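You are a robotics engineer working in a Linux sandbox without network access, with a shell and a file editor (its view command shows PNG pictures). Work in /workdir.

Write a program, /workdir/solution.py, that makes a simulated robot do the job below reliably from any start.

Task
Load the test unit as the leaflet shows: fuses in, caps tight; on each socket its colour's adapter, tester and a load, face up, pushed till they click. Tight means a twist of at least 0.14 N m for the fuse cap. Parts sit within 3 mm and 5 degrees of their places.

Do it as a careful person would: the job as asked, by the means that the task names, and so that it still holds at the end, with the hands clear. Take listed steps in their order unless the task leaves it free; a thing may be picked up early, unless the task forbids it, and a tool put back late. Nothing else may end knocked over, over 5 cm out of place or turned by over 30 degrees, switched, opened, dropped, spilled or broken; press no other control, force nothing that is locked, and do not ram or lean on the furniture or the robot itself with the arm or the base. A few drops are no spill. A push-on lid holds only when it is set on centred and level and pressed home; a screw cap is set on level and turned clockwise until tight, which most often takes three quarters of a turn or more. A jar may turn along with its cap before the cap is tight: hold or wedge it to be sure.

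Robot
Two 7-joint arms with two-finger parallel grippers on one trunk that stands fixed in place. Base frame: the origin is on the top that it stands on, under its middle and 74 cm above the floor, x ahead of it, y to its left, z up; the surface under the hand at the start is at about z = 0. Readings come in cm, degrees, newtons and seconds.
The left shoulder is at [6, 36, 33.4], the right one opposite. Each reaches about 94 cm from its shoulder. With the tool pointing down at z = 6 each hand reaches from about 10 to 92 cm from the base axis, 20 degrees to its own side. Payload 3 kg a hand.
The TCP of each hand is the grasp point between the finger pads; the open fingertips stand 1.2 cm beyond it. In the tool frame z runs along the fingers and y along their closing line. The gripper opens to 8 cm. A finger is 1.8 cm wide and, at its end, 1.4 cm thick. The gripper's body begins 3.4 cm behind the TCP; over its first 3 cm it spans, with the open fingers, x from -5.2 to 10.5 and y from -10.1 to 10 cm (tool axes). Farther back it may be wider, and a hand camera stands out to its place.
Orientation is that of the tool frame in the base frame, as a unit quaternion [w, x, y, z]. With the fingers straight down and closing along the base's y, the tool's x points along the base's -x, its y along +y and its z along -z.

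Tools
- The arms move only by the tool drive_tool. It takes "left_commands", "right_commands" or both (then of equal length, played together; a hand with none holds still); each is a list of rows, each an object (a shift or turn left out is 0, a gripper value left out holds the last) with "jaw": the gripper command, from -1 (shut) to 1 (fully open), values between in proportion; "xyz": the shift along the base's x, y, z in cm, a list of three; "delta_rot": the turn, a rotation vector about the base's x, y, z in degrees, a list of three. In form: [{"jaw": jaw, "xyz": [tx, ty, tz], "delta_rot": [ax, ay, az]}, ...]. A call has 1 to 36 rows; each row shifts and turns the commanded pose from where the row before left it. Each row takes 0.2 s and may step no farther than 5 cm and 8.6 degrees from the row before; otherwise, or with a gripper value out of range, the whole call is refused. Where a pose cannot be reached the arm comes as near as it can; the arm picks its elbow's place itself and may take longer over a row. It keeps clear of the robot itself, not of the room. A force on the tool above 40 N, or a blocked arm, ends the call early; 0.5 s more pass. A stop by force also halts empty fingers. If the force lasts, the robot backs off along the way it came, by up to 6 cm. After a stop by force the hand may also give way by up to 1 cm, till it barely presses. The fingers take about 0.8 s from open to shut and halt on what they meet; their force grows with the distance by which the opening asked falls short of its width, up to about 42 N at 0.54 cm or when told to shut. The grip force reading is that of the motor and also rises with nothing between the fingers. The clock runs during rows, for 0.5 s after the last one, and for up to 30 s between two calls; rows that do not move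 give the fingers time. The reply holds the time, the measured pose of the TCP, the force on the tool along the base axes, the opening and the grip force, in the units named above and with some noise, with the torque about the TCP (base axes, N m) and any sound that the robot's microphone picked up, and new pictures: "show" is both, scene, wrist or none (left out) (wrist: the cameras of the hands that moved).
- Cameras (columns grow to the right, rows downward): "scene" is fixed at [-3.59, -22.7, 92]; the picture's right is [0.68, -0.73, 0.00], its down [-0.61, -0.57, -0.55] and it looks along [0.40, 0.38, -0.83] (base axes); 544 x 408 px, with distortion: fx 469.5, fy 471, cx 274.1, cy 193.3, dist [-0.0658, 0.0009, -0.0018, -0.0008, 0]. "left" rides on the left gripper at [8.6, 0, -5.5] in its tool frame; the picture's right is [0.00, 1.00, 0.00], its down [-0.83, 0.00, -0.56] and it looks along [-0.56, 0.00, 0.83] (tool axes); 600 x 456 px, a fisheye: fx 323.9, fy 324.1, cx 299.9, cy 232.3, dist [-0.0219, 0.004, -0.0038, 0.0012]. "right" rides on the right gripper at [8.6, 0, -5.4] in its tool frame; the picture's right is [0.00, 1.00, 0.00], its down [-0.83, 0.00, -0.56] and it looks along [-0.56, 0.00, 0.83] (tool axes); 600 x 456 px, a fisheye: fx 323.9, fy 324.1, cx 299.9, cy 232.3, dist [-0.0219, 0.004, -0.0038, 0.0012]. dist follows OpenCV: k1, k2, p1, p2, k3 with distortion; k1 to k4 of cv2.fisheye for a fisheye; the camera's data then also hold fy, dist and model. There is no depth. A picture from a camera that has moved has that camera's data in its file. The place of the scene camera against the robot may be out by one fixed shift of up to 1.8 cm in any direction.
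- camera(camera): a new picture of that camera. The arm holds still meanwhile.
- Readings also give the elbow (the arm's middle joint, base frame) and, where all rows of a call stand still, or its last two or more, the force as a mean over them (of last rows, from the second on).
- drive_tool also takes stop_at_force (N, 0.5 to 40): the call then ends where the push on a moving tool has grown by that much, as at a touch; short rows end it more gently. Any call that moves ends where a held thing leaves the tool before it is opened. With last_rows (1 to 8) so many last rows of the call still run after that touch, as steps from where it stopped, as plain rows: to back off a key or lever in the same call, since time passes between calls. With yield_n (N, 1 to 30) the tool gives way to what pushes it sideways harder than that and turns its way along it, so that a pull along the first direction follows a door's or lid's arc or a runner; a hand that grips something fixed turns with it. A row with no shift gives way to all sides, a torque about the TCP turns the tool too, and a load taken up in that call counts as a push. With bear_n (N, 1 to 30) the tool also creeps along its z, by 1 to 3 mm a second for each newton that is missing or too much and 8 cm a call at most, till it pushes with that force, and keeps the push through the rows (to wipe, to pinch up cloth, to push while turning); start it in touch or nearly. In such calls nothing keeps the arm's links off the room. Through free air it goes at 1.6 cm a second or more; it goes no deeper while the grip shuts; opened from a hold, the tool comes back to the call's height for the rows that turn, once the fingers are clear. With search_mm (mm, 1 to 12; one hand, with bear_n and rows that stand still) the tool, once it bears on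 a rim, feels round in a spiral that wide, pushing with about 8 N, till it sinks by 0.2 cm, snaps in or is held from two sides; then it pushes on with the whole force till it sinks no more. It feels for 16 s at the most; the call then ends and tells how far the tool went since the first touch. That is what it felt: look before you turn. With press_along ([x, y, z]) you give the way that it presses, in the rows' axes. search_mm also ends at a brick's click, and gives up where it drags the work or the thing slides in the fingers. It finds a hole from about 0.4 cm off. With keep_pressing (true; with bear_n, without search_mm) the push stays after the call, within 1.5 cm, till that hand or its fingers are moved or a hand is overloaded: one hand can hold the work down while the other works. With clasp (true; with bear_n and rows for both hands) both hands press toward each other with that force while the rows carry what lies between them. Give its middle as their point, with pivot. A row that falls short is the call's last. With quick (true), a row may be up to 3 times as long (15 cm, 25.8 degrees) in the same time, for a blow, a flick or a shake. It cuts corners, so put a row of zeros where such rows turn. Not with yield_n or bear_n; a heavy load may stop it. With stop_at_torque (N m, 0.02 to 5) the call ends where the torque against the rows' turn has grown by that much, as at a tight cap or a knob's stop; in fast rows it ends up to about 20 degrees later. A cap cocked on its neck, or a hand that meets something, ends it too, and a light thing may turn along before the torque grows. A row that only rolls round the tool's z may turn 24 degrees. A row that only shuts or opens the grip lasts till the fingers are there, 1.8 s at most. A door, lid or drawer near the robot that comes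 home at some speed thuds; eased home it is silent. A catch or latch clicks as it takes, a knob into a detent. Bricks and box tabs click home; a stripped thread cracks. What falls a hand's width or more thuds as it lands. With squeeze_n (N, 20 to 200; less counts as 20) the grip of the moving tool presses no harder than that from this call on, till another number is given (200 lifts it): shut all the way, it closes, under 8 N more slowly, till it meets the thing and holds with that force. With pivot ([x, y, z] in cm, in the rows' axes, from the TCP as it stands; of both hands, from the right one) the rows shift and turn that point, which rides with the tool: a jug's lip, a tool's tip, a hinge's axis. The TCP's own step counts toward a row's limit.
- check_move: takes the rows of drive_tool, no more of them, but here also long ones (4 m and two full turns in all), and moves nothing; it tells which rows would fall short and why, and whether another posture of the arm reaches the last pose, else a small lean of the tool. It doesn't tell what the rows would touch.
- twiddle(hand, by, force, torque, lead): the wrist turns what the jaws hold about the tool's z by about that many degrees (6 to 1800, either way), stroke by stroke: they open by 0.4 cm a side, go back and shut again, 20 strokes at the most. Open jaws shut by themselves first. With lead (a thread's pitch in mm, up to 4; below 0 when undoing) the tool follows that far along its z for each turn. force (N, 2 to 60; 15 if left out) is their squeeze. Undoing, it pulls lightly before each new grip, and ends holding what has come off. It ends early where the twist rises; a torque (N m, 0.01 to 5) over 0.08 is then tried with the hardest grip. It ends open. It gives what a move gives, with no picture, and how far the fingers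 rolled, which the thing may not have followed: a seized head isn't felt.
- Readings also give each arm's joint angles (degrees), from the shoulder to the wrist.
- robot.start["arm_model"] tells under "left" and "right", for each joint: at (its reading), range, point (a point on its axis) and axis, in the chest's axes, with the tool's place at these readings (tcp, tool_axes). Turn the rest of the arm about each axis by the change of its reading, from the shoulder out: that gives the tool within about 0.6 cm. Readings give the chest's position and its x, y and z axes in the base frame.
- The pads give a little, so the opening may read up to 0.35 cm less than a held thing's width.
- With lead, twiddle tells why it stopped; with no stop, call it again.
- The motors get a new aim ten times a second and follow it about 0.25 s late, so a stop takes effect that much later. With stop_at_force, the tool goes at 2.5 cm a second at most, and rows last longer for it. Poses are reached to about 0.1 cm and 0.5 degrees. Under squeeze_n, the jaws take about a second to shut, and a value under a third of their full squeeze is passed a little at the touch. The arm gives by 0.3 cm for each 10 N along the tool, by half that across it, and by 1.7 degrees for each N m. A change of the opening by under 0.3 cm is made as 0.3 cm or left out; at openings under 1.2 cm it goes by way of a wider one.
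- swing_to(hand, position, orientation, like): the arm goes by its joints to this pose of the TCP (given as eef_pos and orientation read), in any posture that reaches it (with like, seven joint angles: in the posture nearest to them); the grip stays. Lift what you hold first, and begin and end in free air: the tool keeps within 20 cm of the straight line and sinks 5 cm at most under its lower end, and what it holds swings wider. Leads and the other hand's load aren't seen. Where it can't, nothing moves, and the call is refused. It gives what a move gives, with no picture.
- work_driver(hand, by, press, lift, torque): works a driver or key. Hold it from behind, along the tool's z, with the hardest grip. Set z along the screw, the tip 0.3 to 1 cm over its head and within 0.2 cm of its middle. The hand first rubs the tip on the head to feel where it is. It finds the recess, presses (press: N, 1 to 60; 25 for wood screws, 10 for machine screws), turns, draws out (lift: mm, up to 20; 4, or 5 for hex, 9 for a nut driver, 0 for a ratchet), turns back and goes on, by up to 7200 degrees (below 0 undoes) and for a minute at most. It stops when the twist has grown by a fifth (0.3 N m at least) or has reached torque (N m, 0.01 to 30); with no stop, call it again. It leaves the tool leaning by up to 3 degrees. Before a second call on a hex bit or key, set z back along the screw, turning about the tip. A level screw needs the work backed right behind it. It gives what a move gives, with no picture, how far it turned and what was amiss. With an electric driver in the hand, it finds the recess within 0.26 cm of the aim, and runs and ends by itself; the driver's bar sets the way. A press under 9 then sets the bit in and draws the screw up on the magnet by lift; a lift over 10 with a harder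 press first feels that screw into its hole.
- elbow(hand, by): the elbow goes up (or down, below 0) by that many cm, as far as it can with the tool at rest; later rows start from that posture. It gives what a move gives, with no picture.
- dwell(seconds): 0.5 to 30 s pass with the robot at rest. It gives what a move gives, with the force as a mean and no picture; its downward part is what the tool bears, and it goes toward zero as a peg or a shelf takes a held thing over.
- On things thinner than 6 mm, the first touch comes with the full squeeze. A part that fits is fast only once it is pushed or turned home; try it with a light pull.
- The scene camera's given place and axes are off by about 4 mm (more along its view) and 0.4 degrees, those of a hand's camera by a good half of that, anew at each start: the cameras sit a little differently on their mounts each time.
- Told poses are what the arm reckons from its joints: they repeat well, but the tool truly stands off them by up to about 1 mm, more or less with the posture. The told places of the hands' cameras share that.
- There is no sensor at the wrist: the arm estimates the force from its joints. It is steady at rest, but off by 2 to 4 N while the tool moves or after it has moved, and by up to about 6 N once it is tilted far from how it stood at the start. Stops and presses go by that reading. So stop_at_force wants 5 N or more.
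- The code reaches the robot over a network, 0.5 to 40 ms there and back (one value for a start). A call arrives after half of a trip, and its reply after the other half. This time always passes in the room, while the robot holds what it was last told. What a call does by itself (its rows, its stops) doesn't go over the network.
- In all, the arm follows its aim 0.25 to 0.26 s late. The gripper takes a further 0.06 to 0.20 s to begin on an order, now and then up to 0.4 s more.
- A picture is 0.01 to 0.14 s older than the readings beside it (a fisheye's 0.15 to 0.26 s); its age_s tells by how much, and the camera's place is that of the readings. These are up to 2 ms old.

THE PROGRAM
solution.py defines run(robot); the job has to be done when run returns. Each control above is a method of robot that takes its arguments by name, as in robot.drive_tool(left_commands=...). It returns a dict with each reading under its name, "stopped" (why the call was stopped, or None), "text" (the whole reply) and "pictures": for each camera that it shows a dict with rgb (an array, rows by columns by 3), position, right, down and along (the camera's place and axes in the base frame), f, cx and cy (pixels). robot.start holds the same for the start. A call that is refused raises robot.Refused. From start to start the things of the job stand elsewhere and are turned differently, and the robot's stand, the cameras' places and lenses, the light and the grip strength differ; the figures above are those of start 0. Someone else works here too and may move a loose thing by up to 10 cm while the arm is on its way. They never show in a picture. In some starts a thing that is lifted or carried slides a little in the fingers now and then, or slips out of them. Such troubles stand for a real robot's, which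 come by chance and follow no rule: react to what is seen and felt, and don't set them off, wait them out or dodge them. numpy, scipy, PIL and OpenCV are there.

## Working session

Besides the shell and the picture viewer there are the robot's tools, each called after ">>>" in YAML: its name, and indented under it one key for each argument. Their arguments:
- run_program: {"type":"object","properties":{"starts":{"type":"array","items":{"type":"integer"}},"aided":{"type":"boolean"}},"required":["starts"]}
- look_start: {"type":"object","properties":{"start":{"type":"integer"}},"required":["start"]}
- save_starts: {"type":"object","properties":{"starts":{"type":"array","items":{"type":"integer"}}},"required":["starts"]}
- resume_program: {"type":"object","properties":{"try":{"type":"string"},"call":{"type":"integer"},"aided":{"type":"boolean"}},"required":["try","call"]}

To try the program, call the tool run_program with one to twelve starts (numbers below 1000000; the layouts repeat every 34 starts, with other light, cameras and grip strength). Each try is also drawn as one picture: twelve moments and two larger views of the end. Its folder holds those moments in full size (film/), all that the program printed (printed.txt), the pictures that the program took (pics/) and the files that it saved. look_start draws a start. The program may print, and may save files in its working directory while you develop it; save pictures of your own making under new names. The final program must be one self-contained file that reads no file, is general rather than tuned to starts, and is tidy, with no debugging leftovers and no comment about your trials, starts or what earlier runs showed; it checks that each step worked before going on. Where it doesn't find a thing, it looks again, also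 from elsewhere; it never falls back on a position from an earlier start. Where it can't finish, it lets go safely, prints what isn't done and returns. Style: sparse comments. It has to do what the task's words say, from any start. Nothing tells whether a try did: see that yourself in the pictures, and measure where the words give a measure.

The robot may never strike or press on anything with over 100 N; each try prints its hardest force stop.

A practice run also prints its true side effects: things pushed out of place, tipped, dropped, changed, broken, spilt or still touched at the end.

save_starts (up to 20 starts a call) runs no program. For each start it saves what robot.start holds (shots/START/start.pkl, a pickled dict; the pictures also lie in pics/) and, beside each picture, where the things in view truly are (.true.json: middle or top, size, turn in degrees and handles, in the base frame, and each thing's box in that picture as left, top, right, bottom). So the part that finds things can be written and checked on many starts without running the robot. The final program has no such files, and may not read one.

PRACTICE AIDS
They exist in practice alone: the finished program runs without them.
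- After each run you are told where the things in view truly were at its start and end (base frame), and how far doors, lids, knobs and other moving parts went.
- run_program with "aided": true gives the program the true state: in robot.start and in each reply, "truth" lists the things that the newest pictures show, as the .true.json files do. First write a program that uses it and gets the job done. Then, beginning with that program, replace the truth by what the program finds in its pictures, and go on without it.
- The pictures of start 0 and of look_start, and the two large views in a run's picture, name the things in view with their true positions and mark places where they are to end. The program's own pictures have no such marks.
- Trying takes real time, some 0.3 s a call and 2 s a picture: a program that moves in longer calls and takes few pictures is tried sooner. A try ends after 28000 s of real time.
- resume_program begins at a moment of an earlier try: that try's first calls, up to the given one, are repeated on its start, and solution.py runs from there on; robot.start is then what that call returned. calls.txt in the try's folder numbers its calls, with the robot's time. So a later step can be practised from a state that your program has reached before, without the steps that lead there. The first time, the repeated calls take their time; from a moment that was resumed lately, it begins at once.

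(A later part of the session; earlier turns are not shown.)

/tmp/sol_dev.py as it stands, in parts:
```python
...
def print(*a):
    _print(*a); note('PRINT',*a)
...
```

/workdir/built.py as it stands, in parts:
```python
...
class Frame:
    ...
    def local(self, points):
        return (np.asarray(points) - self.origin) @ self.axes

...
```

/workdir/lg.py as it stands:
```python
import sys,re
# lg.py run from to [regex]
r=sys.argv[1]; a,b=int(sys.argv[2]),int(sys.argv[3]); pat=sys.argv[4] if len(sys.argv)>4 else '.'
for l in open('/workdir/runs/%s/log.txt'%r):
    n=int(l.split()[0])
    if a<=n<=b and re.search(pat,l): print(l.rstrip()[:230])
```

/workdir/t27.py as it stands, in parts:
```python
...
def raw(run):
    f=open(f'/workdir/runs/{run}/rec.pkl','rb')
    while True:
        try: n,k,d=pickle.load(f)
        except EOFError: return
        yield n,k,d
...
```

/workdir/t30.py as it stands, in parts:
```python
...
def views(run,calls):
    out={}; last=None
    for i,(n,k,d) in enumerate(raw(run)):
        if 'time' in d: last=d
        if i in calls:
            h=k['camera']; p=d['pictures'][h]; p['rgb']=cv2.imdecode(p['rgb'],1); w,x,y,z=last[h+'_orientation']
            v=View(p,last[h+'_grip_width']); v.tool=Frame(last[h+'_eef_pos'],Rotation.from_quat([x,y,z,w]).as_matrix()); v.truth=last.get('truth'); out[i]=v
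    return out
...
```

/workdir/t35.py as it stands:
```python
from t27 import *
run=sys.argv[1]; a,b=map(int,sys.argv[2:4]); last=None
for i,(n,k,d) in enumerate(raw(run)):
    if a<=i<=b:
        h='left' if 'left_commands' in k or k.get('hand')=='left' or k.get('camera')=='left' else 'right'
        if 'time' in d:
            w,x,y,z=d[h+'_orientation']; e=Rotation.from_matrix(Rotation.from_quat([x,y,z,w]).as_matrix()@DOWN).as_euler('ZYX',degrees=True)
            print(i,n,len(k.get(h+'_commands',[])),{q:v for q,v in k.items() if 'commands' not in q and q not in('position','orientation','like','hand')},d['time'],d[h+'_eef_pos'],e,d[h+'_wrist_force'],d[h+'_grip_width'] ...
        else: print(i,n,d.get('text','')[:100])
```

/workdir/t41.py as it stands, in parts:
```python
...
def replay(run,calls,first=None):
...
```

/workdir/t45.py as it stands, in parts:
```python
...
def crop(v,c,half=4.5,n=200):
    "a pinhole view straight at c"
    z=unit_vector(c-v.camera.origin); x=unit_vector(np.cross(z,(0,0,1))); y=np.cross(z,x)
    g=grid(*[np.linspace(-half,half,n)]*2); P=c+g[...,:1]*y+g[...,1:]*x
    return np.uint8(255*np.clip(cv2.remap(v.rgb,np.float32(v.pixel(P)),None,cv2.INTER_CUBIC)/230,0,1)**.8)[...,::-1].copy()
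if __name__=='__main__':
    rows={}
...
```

>>> run_program:
  starts: [26,27,28,29,30,31,32,33,4,6,7,15]
  aided: true

```text
start 26: the program ran to its end; ended at 1410 s after 934 calls; force stops 2, the hardest at 40 N; side effects: none; picture: runs/041_start26/film.png
truly, at the start (base frame, cm): cartridge fuse middle [40.6, 19.9, 1.9], turned 39.0 degrees; cartridge fuse middle [45.9, 12.4, 1.9], turned -109.0 degrees; cartridge fuse middle [36.6, 28.5, 1.9], turned 145.0 degrees; cartridge fuse middle [27.8, 21.4, 1.9], turned -98.0 degrees; power adapter middle [38.0, 39.8, 1.6], turned -85.0 degrees; usb tester middle [27.6, -12.7, 0.8], turned -110.0 degrees; load resistor middle [23.8, -2.8, 1.0], turned -84.0 degrees; fuse cap middle [8.6, 9.2, 1.4], turned 152.0 degrees; power adapter middle [29.0, 40.2, 1.6], turned -93.0 degrees; usb tester middle [25.4, 6.3, 0.8], turned -71.0 degrees; load resistor middle [39.6, -12.9, 1.0], turned -104.0 degrees; fuse cap middle [40.9, 14.9, 1.4], turned 151.0 degrees; power adapter middle [38.4, 47.0, 1.6], turned -87.0 degrees; usb tester middle [32.4, -5.0, 0.8], turned -83.0 degrees; load resistor middle [43.0, 1.4, 1.0], turned -87.0 degrees; fuse cap middle [54.6, 45.4, 1.4], turned -48.0 degrees
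truly, at the end (base frame, cm): cartridge fuse middle [14.7, 3.4, 1.9], turned -161.0 degrees; power adapter middle [43.3, 31.3, 3.2], turned -90.0 degrees; usb tester middle [37.7, 31.2, 3.2], turned -90.0 degrees; load resistor middle [32.8, 31.2, 3.2], turned -90.0 degrees; fuse cap middle [49.7, 31.3, 7.2], turned 166.0 degrees; power adapter middle [43.3, 23.8, 3.2], turned -90.0 degrees; usb tester middle [37.7, 23.7, 3.2], turned -90.0 degrees; load resistor middle [32.8, 23.7, 3.1], turned -90.0 degrees; fuse cap middle [49.7, 23.8, 7.2], turned 152.0 degrees; power adapter middle [43.3, 16.3, 3.2], turned -90.0 degrees; usb tester middle [37.7, 16.2, 3.2], turned -90.0 degrees; load resistor middle [32.8, 16.3, 3.1], turned -90.0 degrees; fuse cap middle [54.6, 45.4, 1.4], turned -48.0 degrees; power adapter middle [43.3, 8.8, 3.2], turned -90.0 degrees; usb tester middle [37.7, 8.7, 3.1], turned -90.0 degrees; load resistor middle [32.8, 8.8, 3.1], turned -90.0 degrees
blue channel, fuse: the fuse had to be drawn out from between the sockets
blue channel, fuse: no room to take the fuse
blue channel, fuse: no room to take the fuse
blue channel, fuse: no room to take the fuse
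blue channel, fuse: no room to take the fuse
red channel, cap: the cap is not where it was
yellow channel, cap: the cap is not where it was
blue channel, adapter: TEST DROP blue adapter
red channel, tester: TEST DROP red tester
red channel, tester: the red tester is not where it was
blue channel, load: TEST DROP load
Not done: fuse of the blue channel, cap of the blue channel
end t=1410.1 cpu=193 calls=934

start 27: the program ran to its end; ended at 1921 s after 1218 calls; force stops 0; side effects: none; picture: runs/041_start27/film.png
truly, at the start (base frame, cm): cartridge fuse middle [34.5, -20.2, 1.9], turned -53.0 degrees; cartridge fuse middle [42.7, -30.8, 1.9], turned -145.0 degrees; cartridge fuse middle [21.1, -25.9, 1.9], turned -173.0 degrees; power adapter middle [38.1, 0.0, 1.6], turned -78.0 degrees; usb tester middle [29.1, -50.6, 0.8], turned -116.0 degrees; load resistor middle [26.2, -43.2, 1.0], turned -71.0 degrees; fuse cap middle [27.2, -35.4, 1.4], turned 76.0 degrees; power adapter middle [28.6, 0.0, 1.6], turned -94.0 degrees; usb tester middle [19.3, -34.7, 0.8], turned -74.0 degrees; load resistor middle [37.7, -53.4, 1.0], turned -100.0 degrees; fuse cap middle [14.8, -22.8, 1.4], turned -142.0 degrees; power adapter middle [38.4, 7.0, 1.6], turned -87.0 degrees; usb tester middle [37.6, -46.0, 0.8], turned -98.0 degrees; load resistor middle [44.8, -41.0, 1.0], turned -90.0 degrees; fuse cap middle [32.2, -27.9, 1.4], turned -174.0 degrees; power adapter middle [26.7, 6.3, 1.6], turned -90.0 degrees
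truly, at the end (base frame, cm): cartridge fuse middle [49.7, -8.7, 6.1], turned -57.0 degrees; cartridge fuse middle [49.7, -16.2, 6.1], turned -145.0 degrees; power adapter middle [43.3, -8.7, 3.2], turned -90.0 degrees; usb tester middle [37.7, -8.7, 3.1], turned -90.0 degrees; load resistor middle [34.0, -32.2, 1.4], turned -72.0 degrees; fuse cap middle [49.7, -23.7, 7.2], turned 75.0 degrees; power adapter middle [43.3, -16.2, 3.2], turned -90.0 degrees; usb tester middle [37.7, -16.2, 3.1], turned -90.0 degrees; load resistor middle [32.8, -23.7, 3.1], turned -90.0 degrees; fuse cap middle [49.7, -31.2, 7.2], turned 143.0 degrees; power adapter middle [43.3, -23.7, 3.2], turned -90.0 degrees; usb tester middle [37.7, -23.7, 3.1], turned -90.0 degrees; load resistor middle [32.8, -16.2, 3.0], turned -90.0 degrees; fuse cap middle [49.7, -16.2, 7.2], turned -174.0 degrees; power adapter middle [43.3, -31.2, 3.2], turned -90.0 degrees; usb tester middle [39.4, -13.0, 3.4], turned 56.0 degrees
green channel, adapter: TEST DROP green adapter
blue channel, tester: TEST DROP blue tester
blue channel, tester: no tester was found
blue channel, tester: no tester was found
blue channel, tester: no tester was found
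blue channel, tester: no tester was found
yellow channel, load: TEST DROP load
Not done: tester of the blue channel, load of the blue channel
end t=1921.3 cpu=391 calls=1218

start 28: the program ran to its end; ended at 1834 s after 1394 calls; force stops 0; side effects: rack load2 is still touched; picture: runs/041_start28/film.png
truly, at the start (base frame, cm): cartridge fuse middle [52.8, 44.6, 1.9], turned -141.0 degrees; cartridge fuse middle [40.9, 18.8, 1.9], turned 18.0 degrees; cartridge fuse middle [15.0, 8.7, 1.9], turned -16.0 degrees; cartridge fuse middle [37.1, 5.1, 1.9], turned 71.0 degrees; power adapter middle [37.1, 40.0, 1.6], turned -92.0 degrees; usb tester middle [26.1, -13.1, 0.8], turned -101.0 degrees; load resistor middle [23.8, -2.7, 1.0], turned -80.0 degrees; fuse cap middle [17.4, -1.1, 1.4], turned 14.0 degrees; power adapter middle [26.6, 40.3, 1.6], turned -100.0 degrees; usb tester middle [26.3, 13.6, 0.8], turned -50.0 degrees; load resistor middle [34.7, -12.9, 1.0], turned -108.0 degrees; fuse cap middle [35.1, 20.6, 1.4], turned -151.0 degrees; power adapter middle [38.4, 47.0, 1.6], turned -87.0 degrees; usb tester middle [32.4, -5.7, 0.8], turned -79.0 degrees; load resistor middle [50.1, -2.1, 1.0], turned -80.0 degrees; fuse cap middle [48.3, 58.5, 1.4], turned -15.0 degrees
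truly, at the end (base frame, cm): power adapter middle [43.3, 31.2, 3.2], turned -90.0 degrees; usb tester middle [37.7, 31.2, 3.2], turned -90.0 degrees; load resistor middle [32.8, 31.2, 3.1], turned -90.0 degrees; fuse cap middle [49.7, 8.8, 7.2], turned 14.0 degrees; power adapter middle [43.3, 23.7, 3.2], turned -90.0 degrees; usb tester middle [37.7, 23.7, 3.2], turned -90.0 degrees; load resistor middle [32.8, 8.7, 3.1], turned -90.0 degrees; fuse cap middle [49.7, 16.3, 7.2], turned -122.0 degrees; power adapter middle [43.3, 16.2, 3.2], turned -90.0 degrees; usb tester middle [37.7, 16.2, 3.1], turned -90.0 degrees; load resistor middle [24.6, -8.8, 11.6], turned -30.0 degrees; fuse cap middle [49.7, 31.3, 7.2], turned -15.0 degrees; power adapter middle [43.3, 8.7, 3.2], turned -90.0 degrees; usb tester middle [37.7, 8.7, 3.1], turned -90.0 degrees; load resistor middle [32.8, 16.2, 3.1], turned -90.0 degrees; fuse cap middle [49.7, 23.8, 7.2], turned -108.0 degrees
green channel, fuse: TEST DROP fuse
yellow channel, adapter: TEST DROP yellow adapter
yellow channel, adapter: the yellow adapter is not where it was
red channel, tester: TEST DROP red tester
red channel, tester: no free place for the red tester
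yellow channel, load: TEST DROP load
yellow channel, load: no free place for the load
yellow channel, load: no free place for the load
yellow channel, load: no free place for the load
yellow channel, load: no free place for the load
Clearing the hand: no free place for the load
Clearing the hand: no free place for the load
Clearing the hand: no free place for the load
Not done: load of the yellow channel
end t=1834.1 cpu=249 calls=1394

start 29: the program ran to its end; ended at 1898 s after 1238 calls; force stops 0; side effects: none; picture: runs/041_start29/film.png
truly, at the start (base frame, cm): cartridge fuse middle [41.7, -17.7, 1.9], turned -143.0 degrees; cartridge fuse middle [30.8, -26.0, 1.9], turned 142.0 degrees; cartridge fuse middle [24.7, -29.1, 1.9], turned -64.0 degrees; cartridge fuse middle [31.8, -29.3, 1.9], turned 118.0 degrees; power adapter middle [37.9, 0.0, 1.6], turned -80.0 degrees; usb tester middle [23.2, -52.0, 0.8], turned -80.0 degrees; load resistor middle [24.0, -44.1, 1.0], turned -90.0 degrees; fuse cap middle [12.6, -2.9, 1.4], turned 122.0 degrees; power adapter middle [28.6, 0.0, 1.6], turned -94.0 degrees; usb tester middle [25.8, -33.2, 0.8], turned -85.0 degrees; load resistor middle [35.7, -47.8, 1.0], turned -87.0 degrees; fuse cap middle [43.4, -27.6, 1.4], turned -98.0 degrees; power adapter middle [38.1, 7.0, 1.6], turned -89.0 degrees; usb tester middle [45.8, -39.2, 0.8], turned -123.0 degrees; load resistor middle [37.2, -29.8, 1.0], turned -51.0 degrees; fuse cap middle [16.3, -17.0, 1.4], turned 132.0 degrees
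truly, at the end (base frame, cm): cartridge fuse middle [49.7, -8.8, 6.1], turned -146.0 degrees; cartridge fuse middle [49.7, -16.3, 6.1], turned 170.0 degrees; cartridge fuse middle [49.7, -23.8, 6.1], turned 11.0 degrees; power adapter middle [43.3, -8.8, 3.2], turned -90.0 degrees; usb tester middle [37.7, -8.8, 3.1], turned -90.0 degrees; load resistor middle [32.8, -31.2, 3.1], turned -90.0 degrees; fuse cap middle [49.7, -8.7, 7.2], turned 91.0 degrees; power adapter middle [43.3, -16.3, 3.2], turned -90.0 degrees; usb tester middle [37.7, -16.2, 3.1], turned -90.0 degrees; load resistor middle [32.8, -23.8, 3.1], turned -90.0 degrees; fuse cap middle [49.7, -31.2, 7.2], turned -98.0 degrees; power adapter middle [43.3, -23.8, 3.2], turned -90.0 degrees; usb tester middle [37.7, -23.8, 3.2], turned -90.0 degrees; load resistor middle [32.8, -8.8, 3.1], turned -90.0 degrees; fuse cap middle [49.7, -16.2, 7.2], turned 104.0 degrees; power adapter middle [43.3, -31.2, 3.2], turned -90.0 degrees
green channel, fuse: TEST DROP fuse
red channel, adapter: the red adapter slipped out
red channel, adapter: no adapter was found
red channel, adapter: TEST DROP red adapter
yellow channel, tester: TEST DROP yellow tester
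yellow channel, load: TEST DROP load
blue channel, load: the load is not where it was
blue channel, load: the load slipped out
The test unit is loaded.
end t=1897.8 cpu=252 calls=1238

start 30: the program ran to its end; ended at 1579 s after 1075 calls; force stops 1, the hardest at 40 N; side effects: none; picture: runs/041_start30/film.png
truly, at the start (base frame, cm): cartridge fuse middle [55.9, 13.2, 1.9], turned 63.0 degrees; cartridge fuse middle [50.0, 7.1, 1.9], turned -141.0 degrees; cartridge fuse middle [22.7, 4.4, 2.1], turned 0.0 degrees; cartridge fuse middle [26.0, -22.9, 1.9], turned 26.0 degrees; power adapter middle [37.7, -0.5, 1.6], turned -95.0 degrees; usb tester middle [17.7, -42.9, 0.8], turned -74.0 degrees; load resistor middle [31.7, -32.5, 1.0], turned -97.0 degrees; fuse cap middle [29.7, -18.2, 1.4], turned -49.0 degrees; power adapter middle [28.6, 0.5, 1.6], turned -89.0 degrees; usb tester middle [19.9, -27.5, 0.8], turned -76.0 degrees; load resistor middle [34.5, -48.6, 1.0], turned -104.0 degrees; power adapter middle [38.4, 7.0, 1.6], turned -87.0 degrees; usb tester middle [27.1, -41.9, 0.8], turned -86.0 degrees; load resistor middle [44.7, -39.3, 1.0], turned -113.0 degrees; fuse cap middle [38.5, -15.4, 1.4], turned -80.0 degrees; power adapter middle [29.0, 7.2, 1.6], turned -93.0 degrees
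truly, at the end (base frame, cm): cartridge fuse middle [49.7, -8.8, 6.1], turned 17.0 degrees; cartridge fuse middle [49.7, -16.3, 6.1], turned -146.0 degrees; cartridge fuse middle [49.7, -31.2, 6.1], turned 0.0 degrees; power adapter middle [43.3, -8.8, 3.2], turned -90.0 degrees; usb tester middle [37.7, -8.7, 3.2], turned -90.0 degrees; load resistor middle [32.8, -16.3, 3.1], turned -90.0 degrees; fuse cap middle [49.7, -16.2, 7.2], turned -49.0 degrees; power adapter middle [43.3, -16.2, 3.2], turned -90.0 degrees; usb tester middle [37.7, -16.3, 3.2], turned -90.0 degrees; load resistor middle [32.8, -8.8, 3.1], turned -90.0 degrees; fuse cap middle [49.7, -23.7, 7.2], turned -159.0 degrees; power adapter middle [43.3, -23.7, 3.2], turned -90.0 degrees; usb tester middle [37.7, -23.8, 3.2], turned -90.0 degrees; load resistor middle [32.8, -31.3, 3.2], turned -90.0 degrees; fuse cap middle [49.7, -8.7, 7.2], turned -97.0 degrees; power adapter middle [43.3, -31.3, 3.2], turned -90.0 degrees
green channel, fuse: TEST DROP fuse
green channel, cap: the cap is not where it was
blue channel, adapter: TEST DROP blue adapter
yellow channel, tester: TEST DROP yellow tester
blue channel, load: the load is not where it was
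blue channel, load: TEST DROP load
The test unit is loaded.
end t=1579.5 cpu=156 calls=1075

start 31: the program ran to its end; ended at 1773 s after 1054 calls; force stops 0; side effects: none; picture: runs/041_start31/film.png
truly, at the start (base frame, cm): cartridge fuse middle [26.0, 32.9, 1.9], turned 94.0 degrees; cartridge fuse middle [31.7, 28.3, 1.9], turned -100.0 degrees; cartridge fuse middle [44.3, 15.4, 1.9], turned -33.0 degrees; cartridge fuse middle [49.3, 44.6, 1.9], turned -88.0 degrees; power adapter middle [37.0, 39.1, 1.6], turned -88.0 degrees; usb tester middle [15.1, 0.4, 0.8], turned -66.0 degrees; load resistor middle [26.9, -2.6, 1.0], turned -91.0 degrees; fuse cap middle [22.9, 9.8, 1.4], turned 19.0 degrees; power adapter middle [26.8, 40.0, 1.6], turned -93.0 degrees; usb tester middle [30.9, 15.3, 0.8], turned -83.0 degrees; load resistor middle [45.9, -13.4, 1.0], turned -90.0 degrees; fuse cap middle [9.7, 16.2, 1.4], turned -38.0 degrees; power adapter middle [38.4, 47.0, 1.6], turned -87.0 degrees; usb tester middle [35.7, -3.2, 0.8], turned -107.0 degrees; load resistor middle [43.8, -0.3, 1.0], turned -64.0 degrees; fuse cap middle [40.0, 21.3, 1.4], turned -4.0 degrees
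truly, at the end (base frame, cm): cartridge fuse middle [22.1, 8.1, 1.9], turned -33.0 degrees; power adapter middle [43.3, 31.2, 3.2], turned -90.0 degrees; usb tester middle [37.7, 31.2, 3.2], turned -90.0 degrees; load resistor middle [32.8, 31.2, 3.2], turned -90.0 degrees; fuse cap middle [49.7, 31.3, 7.2], turned 19.0 degrees; power adapter middle [43.3, 23.8, 3.2], turned -90.0 degrees; usb tester middle [37.7, 23.7, 3.2], turned -90.0 degrees; load resistor middle [32.8, 23.8, 3.1], turned -90.0 degrees; fuse cap middle [9.7, 16.2, 1.4], turned -38.0 degrees; power adapter middle [43.3, 16.3, 3.2], turned -90.0 degrees; usb tester middle [37.7, 16.2, 3.1], turned -90.0 degrees; load resistor middle [32.8, 8.7, 3.1], turned -90.0 degrees; fuse cap middle [14.8, 3.4, 1.4], turned -100.0 degrees; power adapter middle [43.3, 8.8, 3.2], turned -90.0 degrees; usb tester middle [37.7, 8.7, 3.2], turned -90.0 degrees; load resistor middle [32.8, 16.3, 3.1], turned -90.0 degrees
green channel, fuse: TEST DROP fuse
blue channel, fuse: no room to take the fuse
green channel, fuse: no room to take the fuse
blue channel, fuse: no room to take the fuse
green channel, fuse: no room to take the fuse
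blue channel, fuse: no room to take the fuse
green channel, fuse: no room to take the fuse
blue channel, fuse: no room to take the fuse
green channel, fuse: no room to take the fuse
blue channel, fuse: no room to take the fuse
yellow channel, adapter: the cap is not where it was
yellow channel, adapter: TEST DROP yellow adapter
blue channel, tester: TEST DROP blue tester
blue channel, tester: the blue tester is not where it was
green channel, load: TEST DROP load
yellow channel, load: the load is not where it was
green channel, load: no load was found
Not done: fuse of the green channel, fuse of the blue channel, cap of the green channel, cap of the blue channel
end t=1773.2 cpu=482 calls=1054

start 32: the program ran to its end; ended at 1619 s after 1105 calls; force stops 0; side effects: none; picture: runs/041_start32/film.png
truly, at the start (base frame, cm): cartridge fuse middle [40.7, 20.5, 1.9], turned -31.0 degrees; cartridge fuse middle [30.6, 28.4, 1.9], turned 149.0 degrees; cartridge fuse middle [43.3, 7.6, 1.9], turned -174.0 degrees; cartridge fuse middle [26.8, -7.9, 1.9], turned -162.0 degrees; power adapter middle [37.6, 40.2, 1.6], turned -104.0 degrees; usb tester middle [14.8, 2.6, 0.8], turned -131.0 degrees; load resistor middle [26.1, -2.4, 1.0], turned -94.0 degrees; fuse cap middle [15.6, 20.7, 1.4], turned 130.0 degrees; power adapter middle [28.1, 40.2, 1.6], turned -93.0 degrees; usb tester middle [24.3, 8.8, 0.8], turned -59.0 degrees; load resistor middle [34.9, -11.5, 1.0], turned -126.0 degrees; fuse cap middle [31.9, 23.5, 1.4], turned -128.0 degrees; power adapter middle [38.4, 47.0, 1.6], turned -87.0 degrees; usb tester middle [35.6, -2.1, 0.8], turned -99.0 degrees; load resistor middle [47.7, -2.0, 1.0], turned -103.0 degrees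; fuse cap middle [40.9, 15.4, 1.4], turned 72.0 degrees
truly, at the end (base frame, cm): power adapter middle [43.3, 31.2, 3.2], turned -90.0 degrees; usb tester middle [37.7, 31.2, 3.2], turned -90.0 degrees; load resistor middle [32.8, 31.2, 3.1], turned -90.0 degrees; fuse cap middle [49.7, 8.8, 7.2], turned 161.0 degrees; power adapter middle [43.3, 23.7, 3.2], turned -90.0 degrees; usb tester middle [37.7, 23.8, 3.1], turned -90.0 degrees; load resistor middle [32.8, 16.2, 3.1], turned -90.0 degrees; fuse cap middle [49.7, 16.3, 7.2], turned -145.0 degrees; power adapter middle [43.3, 16.2, 3.2], turned -90.0 degrees; usb tester middle [37.7, 16.3, 3.1], turned -90.0 degrees; load resistor middle [32.8, 23.8, 3.1], turned -90.0 degrees; fuse cap middle [49.7, 31.3, 7.2], turned 72.0 degrees; power adapter middle [43.3, 8.7, 3.2], turned -90.0 degrees; usb tester middle [37.7, 8.7, 3.1], turned -90.0 degrees; load resistor middle [32.8, 8.7, 3.1], turned -90.0 degrees; fuse cap middle [49.7, 23.8, 7.2], turned -173.0 degrees
green channel, adapter: TEST DROP green adapter
blue channel, adapter: the blue adapter is not where it was
green channel, tester: TEST DROP green tester
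blue channel, load: TEST DROP load
The test unit is loaded.
end t=1618.6 cpu=143 calls=1105

start 33: the program ran to its end; ended at 1909 s after 1221 calls; force stops 0; side effects: none; picture: runs/041_start33/film.png
truly, at the start (base frame, cm): cartridge fuse middle [26.9, -19.6, 1.9], turned 23.0 degrees; cartridge fuse middle [42.7, -15.3, 1.9], turned 50.0 degrees; cartridge fuse middle [43.5, -30.4, 1.9], turned -60.0 degrees; cartridge fuse middle [32.7, -21.0, 1.9], turned -57.0 degrees; power adapter middle [38.0, -0.2, 1.6], turned -85.0 degrees; usb tester middle [25.2, -43.1, 0.8], turned -94.0 degrees; load resistor middle [28.3, -29.5, 1.0], turned -68.0 degrees; fuse cap middle [37.6, -26.2, 1.4], turned -83.0 degrees; power adapter middle [28.5, -0.1, 1.6], turned -95.0 degrees; usb tester middle [18.7, -32.9, 0.8], turned -81.0 degrees; load resistor middle [36.1, -48.3, 1.0], turned -97.0 degrees; fuse cap middle [26.9, -49.6, 1.4], turned 123.0 degrees; power adapter middle [38.9, 6.8, 1.6], turned -86.0 degrees; usb tester middle [35.2, -43.3, 0.8], turned -88.0 degrees; load resistor middle [43.7, -39.8, 1.0], turned -108.0 degrees; fuse cap middle [38.7, -10.6, 1.4], turned -68.0 degrees
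truly, at the end (base frame, cm): cartridge fuse middle [49.7, -23.7, 6.1], turned 52.0 degrees; cartridge fuse middle [49.7, -31.2, 6.1], turned -59.0 degrees; cartridge fuse middle [49.7, -8.8, 6.1], turned -56.0 degrees; power adapter middle [43.3, -8.8, 3.2], turned -90.0 degrees; usb tester middle [37.7, -8.7, 3.2], turned -90.0 degrees; load resistor middle [32.8, -16.2, 3.1], turned -90.0 degrees; fuse cap middle [49.7, -8.7, 7.2], turned -82.0 degrees; power adapter middle [43.3, -16.2, 3.2], turned -90.0 degrees; usb tester middle [37.7, -16.2, 3.2], turned -90.0 degrees; load resistor middle [36.1, -48.3, 1.0], turned -97.0 degrees; fuse cap middle [49.7, -31.2, 7.2], turned -177.0 degrees; power adapter middle [43.3, -23.7, 3.2], turned -90.0 degrees; usb tester middle [37.7, -23.8, 3.2], turned -90.0 degrees; load resistor middle [32.8, -23.8, 3.1], turned -90.0 degrees; fuse cap middle [49.7, -16.2, 7.2], turned -69.0 degrees; power adapter middle [43.3, -31.2, 3.2], turned -90.0 degrees
yellow channel, adapter: TEST DROP yellow adapter
blue channel, tester: TEST DROP blue tester
blue channel, tester: the blue tester is not where it was
blue channel, tester: no tester was found
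blue channel, tester: no tester was found
blue channel, tester: no tester was found
green channel, load: TEST DROP load
Not done: tester of the blue channel, load of the blue channel
end t=1908.6 cpu=397 calls=1221

start 4: the program ran to its end; ended at 1495 s after 1015 calls; force stops 0; side effects: none; picture: runs/041_start4/film.png
truly, at the start (base frame, cm): cartridge fuse middle [18.2, -19.8, 1.9], turned -136.0 degrees; cartridge fuse middle [24.9, -24.7, 1.9], turned -160.0 degrees; cartridge fuse middle [20.4, -53.9, 1.9], turned -153.0 degrees; cartridge fuse middle [35.4, -13.1, 1.9], turned -141.0 degrees; power adapter middle [38.5, 0.8, 1.6], turned -87.0 degrees; usb tester middle [24.4, -44.1, 0.8], turned -67.0 degrees; load resistor middle [29.1, -31.3, 1.0], turned -58.0 degrees; fuse cap middle [41.6, -51.0, 1.4], turned 18.0 degrees; power adapter middle [26.7, 0.1, 1.6], turned -93.0 degrees; usb tester middle [18.7, -26.2, 0.8], turned -63.0 degrees; load resistor middle [34.3, -48.2, 1.0], turned -99.0 degrees; fuse cap middle [30.0, -21.8, 1.4], turned 142.0 degrees; power adapter middle [38.4, 7.0, 1.6], turned -87.0 degrees; usb tester middle [37.0, -32.2, 0.8], turned -101.0 degrees; load resistor middle [48.0, -41.9, 1.0], turned -106.0 degrees; fuse cap middle [49.4, 4.9, 1.4], turned -153.0 degrees
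truly, at the end (base frame, cm): power adapter middle [43.3, -8.7, 3.2], turned -90.0 degrees; usb tester middle [37.7, -8.7, 3.1], turned -90.0 degrees; load resistor middle [32.8, -8.7, 3.1], turned -90.0 degrees; fuse cap middle [49.7, -16.2, 7.2], turned 3.0 degrees; power adapter middle [43.3, -16.2, 3.2], turned -90.0 degrees; usb tester middle [37.7, -16.2, 3.1], turned -90.0 degrees; load resistor middle [32.8, -16.2, 3.1], turned -90.0 degrees; fuse cap middle [49.7, -8.7, 7.2], turned 142.0 degrees; power adapter middle [43.3, -23.7, 3.2], turned -90.0 degrees; usb tester middle [37.7, -23.7, 3.1], turned -90.0 degrees; load resistor middle [32.8, -31.2, 3.1], turned -90.0 degrees; fuse cap middle [49.7, -23.7, 7.2], turned -97.0 degrees; power adapter middle [43.3, -31.3, 3.2], turned -90.0 degrees; usb tester middle [37.7, -31.2, 3.2], turned -90.0 degrees; load resistor middle [32.8, -23.7, 3.0], turned -90.0 degrees; fuse cap middle [49.7, -31.2, 7.2], turned -135.0 degrees
green channel, adapter: TEST DROP green adapter
red channel, tester: TEST DROP red tester
blue channel, tester: the load slipped out
green channel, load: TEST DROP load
The test unit is loaded.
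end t=1495.4 cpu=156 calls=1015

start 6: the program ran to its end; ended at 1518 s after 1042 calls; force stops 0; side effects: none; picture: runs/041_start6/film.png
truly, at the start (base frame, cm): cartridge fuse middle [48.2, 41.2, 1.9], turned 26.0 degrees; cartridge fuse middle [31.8, 23.3, 1.9], turned 152.0 degrees; cartridge fuse middle [41.0, 6.1, 1.9], turned -144.0 degrees; cartridge fuse middle [11.6, 7.2, 1.9], turned -91.0 degrees; power adapter middle [38.0, 39.8, 1.6], turned -85.0 degrees; usb tester middle [20.6, -7.8, 0.8], turned -80.0 degrees; load resistor middle [17.3, 7.1, 1.0], turned -64.0 degrees; fuse cap middle [40.1, 19.2, 1.4], turned 105.0 degrees; power adapter middle [29.4, 40.4, 1.6], turned -98.0 degrees; usb tester middle [23.0, -0.9, 0.8], turned -102.0 degrees; load resistor middle [34.5, -9.7, 1.0], turned -95.0 degrees; fuse cap middle [39.9, 26.0, 1.4], turned 13.0 degrees; power adapter middle [38.4, 47.0, 1.6], turned -87.0 degrees; usb tester middle [32.8, -3.1, 0.8], turned -93.0 degrees; load resistor middle [43.6, -1.3, 1.0], turned -69.0 degrees; fuse cap middle [29.4, 13.7, 1.4], turned -5.0 degrees
truly, at the end (base frame, cm): power adapter middle [43.3, 31.3, 3.2], turned -90.0 degrees; usb tester middle [37.7, 31.3, 3.2], turned -90.0 degrees; load resistor middle [32.8, 31.2, 3.1], turned -90.0 degrees; fuse cap middle [49.7, 23.8, 7.2], turned 105.0 degrees; power adapter middle [43.3, 23.8, 3.2], turned -90.0 degrees; usb tester middle [37.7, 23.8, 3.2], turned -90.0 degrees; load resistor middle [32.8, 8.8, 3.1], turned -90.0 degrees; fuse cap middle [49.7, 31.3, 7.2], turned 13.0 degrees; power adapter middle [43.3, 16.3, 3.2], turned -90.0 degrees; usb tester middle [37.7, 16.2, 3.2], turned -90.0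 degrees; load resistor middle [32.8, 16.3, 3.1], turned -90.0 degrees; fuse cap middle [49.7, 16.3, 7.2], turned -5.0 degrees; power adapter middle [43.3, 8.8, 3.2], turned -90.0 degrees; usb tester middle [37.7, 8.7, 3.2], turned -90.0 degrees; load resistor middle [32.8, 23.8, 3.2], turned -90.0 degrees; fuse cap middle [49.7, 8.8, 7.2], turned -102.0 degrees
green channel, fuse: TEST DROP fuse
yellow channel, adapter: TEST DROP yellow adapter
yellow channel, adapter: the yellow adapter is not where it was
blue channel, tester: TEST DROP blue tester
yellow channel, load: the load slipped out
blue channel, load: TEST DROP load
The test unit is loaded.
end t=1518.0 cpu=155 calls=1042

start 7: the program ran to its end; ended at 1730 s after 1155 calls; force stops 4, the hardest at 54 N; side effects: none; picture: runs/041_start7/film.png
truly, at the start (base frame, cm): cartridge fuse middle [13.1, -15.6, 1.9], turned -37.0 degrees; cartridge fuse middle [47.7, 7.6, 1.9], turned 14.0 degrees; cartridge fuse middle [26.4, -31.8, 1.9], turned 138.0 degrees; cartridge fuse middle [43.6, -26.4, 1.9], turned 72.0 degrees; power adapter middle [38.8, 0.6, 1.6], turned -85.0 degrees; usb tester middle [20.2, -49.2, 0.8], turned -80.0 degrees; load resistor middle [22.0, -43.9, 1.0], turned -79.0 degrees; fuse cap middle [22.2, -37.4, 1.4], turned -33.0 degrees; power adapter middle [28.6, 0.0, 1.6], turned -94.0 degrees; usb tester middle [33.6, -27.8, 0.8], turned -78.0 degrees; load resistor middle [37.5, -52.6, 1.0], turned -109.0 degrees; fuse cap middle [28.7, -52.4, 1.4], turned -69.0 degrees; power adapter middle [38.4, 7.0, 1.6], turned -87.0 degrees; usb tester middle [31.0, -42.9, 0.8], turned -76.0 degrees; load resistor middle [43.5, -41.2, 1.0], turned -75.0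 degrees; fuse cap middle [54.2, 12.5, 1.4], turned -6.0 degrees
truly, at the end (base frame, cm): cartridge fuse middle [49.7, -8.7, 6.1], turned 11.0 degrees; cartridge fuse middle [49.7, -31.2, 6.1], turned 75.0 degrees; power adapter middle [43.3, -8.7, 3.2], turned -90.0 degrees; usb tester middle [37.7, -8.7, 3.2], turned -90.0 degrees; load resistor middle [32.8, -23.8, 3.1], turned -90.0 degrees; fuse cap middle [49.7, -31.2, 7.2], turned -49.0 degrees; power adapter middle [43.3, -16.2, 3.2], turned -90.0 degrees; usb tester middle [37.7, -16.3, 3.1], turned -90.0 degrees; load resistor middle [32.8, -31.2, 3.2], turned -90.0 degrees; fuse cap middle [49.7, -23.7, 7.2], turned -54.0 degrees; power adapter middle [43.3, -23.7, 3.2], turned -90.0 degrees; usb tester middle [37.7, -23.8, 3.1], turned -90.0 degrees; load resistor middle [32.8, -16.3, 3.1], turned -90.0 degrees; fuse cap middle [49.7, -16.2, 7.2], turned 47.0 degrees; power adapter middle [43.3, -31.2, 3.2], turned -90.0 degrees; usb tester middle [37.7, -31.2, 3.2], turned -90.0 degrees
yellow channel, cap: the arm stopped: stopped in row 1 (right hand): the force on the tool passed 
green channel, cap: the arm stopped: stopped in row 1 (right hand): the force on the tool passed 
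blue channel, cap: the arm stopped: stopped in row 1 (right hand): the force on the tool passed 
blue channel, adapter: TEST DROP blue adapter
blue channel, adapter: the blue adapter is not where it was
blue channel, tester: TEST DROP blue tester
blue channel, load: TEST DROP load
blue channel, load: the load is not where it was
blue channel, load: the load is not where it was
The test unit is loaded.
end t=1730.4 cpu=170 calls=1155

start 15: the program ran to its end; ended at 1654 s after 1056 calls; force stops 1, the hardest at 40 N; side effects: none; picture: runs/041_start15/film.png
truly, at the start (base frame, cm): cartridge fuse middle [25.9, -26.7, 1.9], turned -63.0 degrees; cartridge fuse middle [22.9, 8.6, 2.1], turned -99.0 degrees; cartridge fuse middle [43.8, -23.2, 1.9], turned 55.0 degrees; cartridge fuse middle [16.8, -14.1, 1.9], turned 10.0 degrees; power adapter middle [38.0, -1.2, 1.6], turned -81.0 degrees; usb tester middle [26.6, -49.4, 0.8], turned -109.0 degrees; load resistor middle [21.8, -43.9, 1.0], turned -90.0 degrees; fuse cap middle [34.5, -18.1, 1.4], turned -85.0 degrees; power adapter middle [27.6, 0.7, 1.6], turned -89.0 degrees; usb tester middle [33.1, -27.1, 0.8], turned -69.0 degrees; load resistor middle [35.5, -53.1, 1.0], turned -91.0 degrees; fuse cap middle [34.5, -13.6, 1.4], turned 91.0 degrees; power adapter middle [38.4, 7.0, 1.6], turned -87.0 degrees; usb tester middle [22.8, -32.3, 0.8], turned -72.0 degrees; load resistor middle [44.5, -40.9, 1.0], turned -86.0 degrees; fuse cap middle [48.5, 3.8, 1.4], turned -20.0 degrees
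truly, at the end (base frame, cm): cartridge fuse middle [49.7, -31.2, 6.1], turned 55.0 degrees; power adapter middle [43.3, -8.7, 3.2], turned -90.0 degrees; usb tester middle [38.5, -27.1, 0.8], turned -102.0 degrees; load resistor middle [32.8, -31.3, 3.1], turned -90.0 degrees; fuse cap middle [49.7, -16.2, 7.2], turned -85.0 degrees; power adapter middle [43.3, -16.3, 3.2], turned -90.0 degrees; usb tester middle [37.7, -16.2, 3.1], turned -90.0 degrees; load resistor middle [35.5, -53.1, 1.0], turned -91.0 degrees; fuse cap middle [49.7, -8.7, 7.2], turned 31.0 degrees; power adapter middle [43.2, -23.7, 3.1], turned -90.0 degrees; usb tester middle [22.8, -32.3, 0.8], turned -72.0 degrees; load resistor middle [44.5, -40.9, 1.0], turned -86.0 degrees; fuse cap middle [49.7, -23.7, 7.2], turned 40.0 degrees; power adapter middle [43.3, -31.3, 3.2], turned -90.0 degrees; usb tester middle [37.7, -31.2, 3.2], turned -90.0 degrees; load resistor middle [32.8, -16.3, 3.1], turned -90.0 degrees
yellow channel, adapter: TEST DROP yellow adapter
green channel, adapter: the green adapter is not where it was
red channel, tester: TEST DROP red tester
green channel, tester: something is in the hand's way
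red channel, tester: something is in the hand's way
green channel, tester: something is in the hand's way
red channel, tester: something is in the hand's way
green channel, tester: something is in the hand's way
red channel, tester: something is in the hand's way
green channel, tester: something is in the hand's way
red channel, tester: no room to take the red tester
green channel, tester: something is in the hand's way
Not done: tester of the red channel, tester of the green channel, load of the red channel, load of the green channel
end t=1653.7 cpu=337 calls=1056
```

```bash
cd /workdir; python3 lg.py 041_start26 0 330 | grep -v "sight\|screw\|seen" | cut -c1-170 | tail -42; echo; python3 lg.py 041_start31 0 200 | grep -v "sight\|screw\|seen" | cut -c1-170 | sed -n '3,40p'
```

```text
0 0 unit 0.83 [44.8 20 0]
21 29 cal [45.09 19.85 0] -0.08 0.57
21 29 stock 20 {}  0.60
21 29 pick fuse [-17.25 1.33] 1.27 [0 0 3.4 0 15 0] 2.50 True 0
25 60 low 1 0.86 [-0.11 0.13 -0.02] 0.10
28 65 shut 0.93 -0.05 3.33
35 74 at fuse [0.02 0.05 0.49]
39 76 pick fuse [-8.47 8.42] 0.82 [0 0 3.4 0 0 0] 2.50 True 0
43 82 low 1 0.77 [-0.15 0.15 -0] -0.04
46 86 shut 0.96 -0.05 3.42
53 94 at fuse [-0.05 0.03 2.15]
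54 98 ODD stopped in row 1 (left hand): the force on the tool passed its limit at 40 N (the readings are from after the stop); the commanded pose is now the measured one
54 98 search [-0.09 0.03 0.18] None
58 101 pick fuse [-4.45 -0.2] 1.32 [0 0 3.4 0 0 0] 2.50 True 0
62 106 low 1 0.93 [-0.17 0.13 0.01] -0.00
65 110 shut 0.96 -0.05 3.43
72 118 at fuse [-0.01 0.05 2.27]
73 124 ODD stopped in row 1 (left hand): the force on the tool passed its limit at 40 N (the readings are from after the stop); the commanded pose is now the measured one
73 124 search [-0.01 0.18 0.24] None
81 131 low 2 0.80 [0.02 0.08 -0.08] -0.08
87 143 PRINT blue channel, fuse: the fuse had to be drawn out from between the sockets
107 162 stock 17 {} fuse -90 0.53 0.53
107 162 PRINT blue channel, fuse: no room to take the fuse
107 162 PRINT blue channel, fuse: no room to take the fuse
107 162 PRINT blue channel, fuse: no room to take the fuse
107 162 PRINT blue channel, fuse: no room to take the fuse
107 162 pick cap [-4.1 -5.14] 1.02 [0 0 2.4 0 0 0] 4.30 True 0
111 181 low 1 0.42 [-0.15 0.05 -0.04] 0.04
111 181 PRINT red channel, cap: the cap is not where it was
130 200 stock 17 {} fuse -90 0.61 0.61
130 200 pick cap [-36.52 -10.85] 1.40 [0 0 2.4 0 25 0] 4.30 True 0
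135 229 low 1 0.20 [0.02 -0.17 0] -0.02
135 229 PRINT yellow channel, cap: the cap is not where it was
155 252 stock 17 {} fuse -90 0.66 0.66
155 252 pick cap [3.52 26.37] 1.08 [0 0 2.4 -30 0 0] 4.30 True 0
159 273 low 1 0.91 [-0.03 0.18 -0.02] -0.03
162 277 shut 2.66 0.01 2.43
169 286 at cap [0.01 0 -0.07]
243 382 pick cap [-30.52 -5.6] 1.45 [0 0 2.4 -15 25 0] 4.30 True 0
247 390 low 1 0.90 [-0.05 0.1 -0.01] -0.00
250 394 shut 2.70 -0.05 2.36
257 404 at cap [0.07 -0.01 0.23]

21 30 stock 20 {}  0.61
21 30 pick fuse [-13.44 8.33] 1.17 [0 0 3.4 0 8 0] 2.50 True 0
25 61 low 1 0.82 [-0.04 0.01 0.01] -0.03
28 65 shut 0.93 -0.10 3.40
35 74 at fuse [0 0.04 0.54]
39 77 pick fuse [4.15 24.69] 1.01 [0 0 3.4 -45 0 0] 2.50 True 0
43 82 low 1 0.93 [-0.04 0.11 -0.02] 0.01
46 87 shut 0.93 -0.08 3.41
53 96 at fuse [-0.01 0.01 0.52]
57 99 pick fuse [-19.09 12.96] 2.77 [0 0 3.4 0 25 0] 2.50 True 0
61 105 low 1 0.78 [0.03 -0.06 0.01] -0.22
64 109 shut 0.93 -0.10 3.42
69 116 PRINT green channel, fuse: TEST DROP fuse
88 136 stock 18 {} fuse -90 0.69 0.56
92 155 low 2 0.74 [-0.1 0.02 -0.09] -1.40
92 155 PRINT blue channel, fuse: no room to take the fuse
96 161 low 2 0.75 [-0.02 -0.08 -0.05] -0.03
96 161 PRINT green channel, fuse: no room to take the fuse
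100 167 low 2 0.82 [-0.01 0.07 -0.05] -1.02
100 167 PRINT blue channel, fuse: no room to take the fuse
104 172 low 2 0.80 [0.02 -0.03 -0.07] 0.58
104 172 PRINT green channel, fuse: no room to take the fuse
108 178 low 2 0.83 [-0.01 -0.02 -0.05] -0.18
108 178 PRINT blue channel, fuse: no room to take the fuse
112 183 low 2 0.79 [0.03 -0.05 -0.02] 0.33
112 183 PRINT green channel, fuse: no room to take the fuse
116 188 low 2 0.79 [0.02 0.02 -0.03] 0.22
116 188 PRINT blue channel, fuse: no room to take the fuse
120 194 low 2 0.76 [-0.03 0 -0.06] -0.92
120 194 PRINT green channel, fuse: no room to take the fuse
124 200 low 2 0.74 [-0.04 0.01 0.01] 0.40
124 200 PRINT blue channel, fuse: no room to take the fuse
124 200 pick cap [-22.22 -10.23] 0.80 [0 0 2.4 0 0 0] 4.30 True 0
129 208 low 1 0.76 [-0.11 0.06 -0.04] 0.06
132 212 shut 2.69 0.02 2.35
139 223 at cap [-0.02 0.05 -0.02]
```

```bash
cd /workdir && cat > t52.py <<'E'
from t45 import *
def look(run,calls,target=None,half=7,n=250):
    arms,u,m,_=replay(run,(0,40)); out=[]
    for i,v in views(run,set(calls)).items():
        v.camera=v.told@m
        im=crop(v,u(target),half,n) if target is not None else cv2.resize(cv2.rotate(np.uint8(255*np.clip(v.rgb/230,0,1)**.8)[...,::-1],cv2.ROTATE_180),(n*600//456,n))
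        cv2.putText(im,'%s %d'%(run[9:],i),(2,12),0,.45,(255,0,255)); out.append(im)
    return out
def cams(run,a,b): return [i for i,(n,k,d) in enumerate(raw(run)) if a<=i<=b and n=='camera']
def tr(run,a,b,name,u=None):
    S={}
    for i,(n,k,d) in enumerate(raw(run)):
        if i>b: break
        if i>=a:
            for t in d.get('truth',[]):
                if name in t['name']: S.setdefault((tuple(np.round(t['centre'] if u is None else u.local(t['centre']),1).tolist()),t.get('tilt'),t['yaw']),i)
    return S
if __name__=='__main__':
    for run,a,b in(('041_start26',80,156),('041_start31',69,124)):
        arms,u,m,_=replay(run,(0,40)); print(tr(run,a,b,'cartr',u)); print(tr(run,a,a+30,'fuse cap',u))
    A=look('041_start26',cams('041_start26',76,130)[:2]+cams('041_start26',88,130)[3:6],(-1,-7,1)); B=look('041_start31',cams('041_start31',69,124)[2:5]+cams('041_start31',89,124)[:2],(-2,-5,1))
    cv2.imwrite('v/a.png',np.vstack([np.hstack(A),np.hstack(B)]))
E
python3 t52.py; python3 t35.py 041_start26 80 88
```

```text
{((4.6, -3.5, 6.1), 0, 37.0): 80, ((0.8, -7.5, 1.9), 0, -109.0): 80, ((4.6, 4.0, 6.1), 0, 145.0): 80, ((4.6, 11.4, 6.1), 0, -98.0): 80, ((-1.2, -7.3, 0.5), 90, -95.0): 87}
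{((-36.5, -10.7, 1.4), 0, 152.0): 80, ((-4.2, -5.0, 1.4), 0, 151.0): 80, ((9.5, 25.6, 1.4), 0, -48.0): 80}
{((-4.5, 5.3, 0.5), 90, -164.0): 69, ((4.6, 11.2, 6.1), 0, -100.0): 69, ((-0.8, -4.6, 1.9), 0, -33.0): 69, ((4.6, 3.8, 6.1), 0, -42.0): 69}
{((-22.2, -10.2, 1.4), 0, 19.0): 69, ((-35.4, -3.8, 1.4), 0, -38.0): 69, ((-5.1, 1.3, 1.4), 0, -4.0): 69}
80 drive_tool 9 {} 130.9 [46.53, 11.04, 13.99] [-61.05  10.29   0.06] [-1.1, 1.1, -0.3] 7.99 [  9.  11.  24. 135. -14.  44. -18.] [18.98, 30.61, 62.89]  
81 camera taken
82 drive_tool 8 {} 134.5 [45.81, 8.64, 13.08] [ 0.34 -0.23 -0.12] [1.1, -0.2, -0.9] 6.1 [ 15.  10.  18. 141.  -7.  29.  40.] [18.09, 30.0, 63.11]  
83 check_move every row is in reach
84 drive_tool 3 {'stop_at_force': 9} 137.6 [45.8, 8.58, 7.06] [ 0.   -0.23 -0.11] [-0.2, -0.2, 1.0] 6.1 [ 18.  20.  14. 140. -13.  21.  44.] [22.62, 28.4, 60.48]  
85 drive_tool 2 {'stop_at_force': 7} 139.0 [45.77, 8.63, 5.27] [ 0.11 -0.11 -0.11] [0.3, 0.3, 0.6] 6.1 [ 19.  22.  13. 139. -15.  19.  45.] [23.8, 27.81, 59.51]  
86 drive_tool 3 {'stop_at_force': 5} 140.5 [45.8, 8.55, 5.03] [0.   0.   0.46] [0.2, 1.4, 1.1] 6.1 [ 20.  23.  12. 139. -16.  20.  46.] [24.0, 27.63, 59.4] ft hand): the force on the tool changed by as much 
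87 drive_tool 8 {} 142.6 [42.81, 8.63, 5.02] [-0.34  0.35  0.46] [-1.8, -1.0, -0.1] 6.1 [ 21.  21.  13. 143. -15.  18.  48.] [22.72, 27.6, 60.21]  
88 drive_tool 2 {} 143.5 [42.78, 8.64, 13.0] [-0.34  0.34  0.34] [-0.3, -0.7, -1.1] 6.1 [ 16.   7.  20. 145.  -5.  29.  40.] [16.4, 30.0, 63.79]  
```

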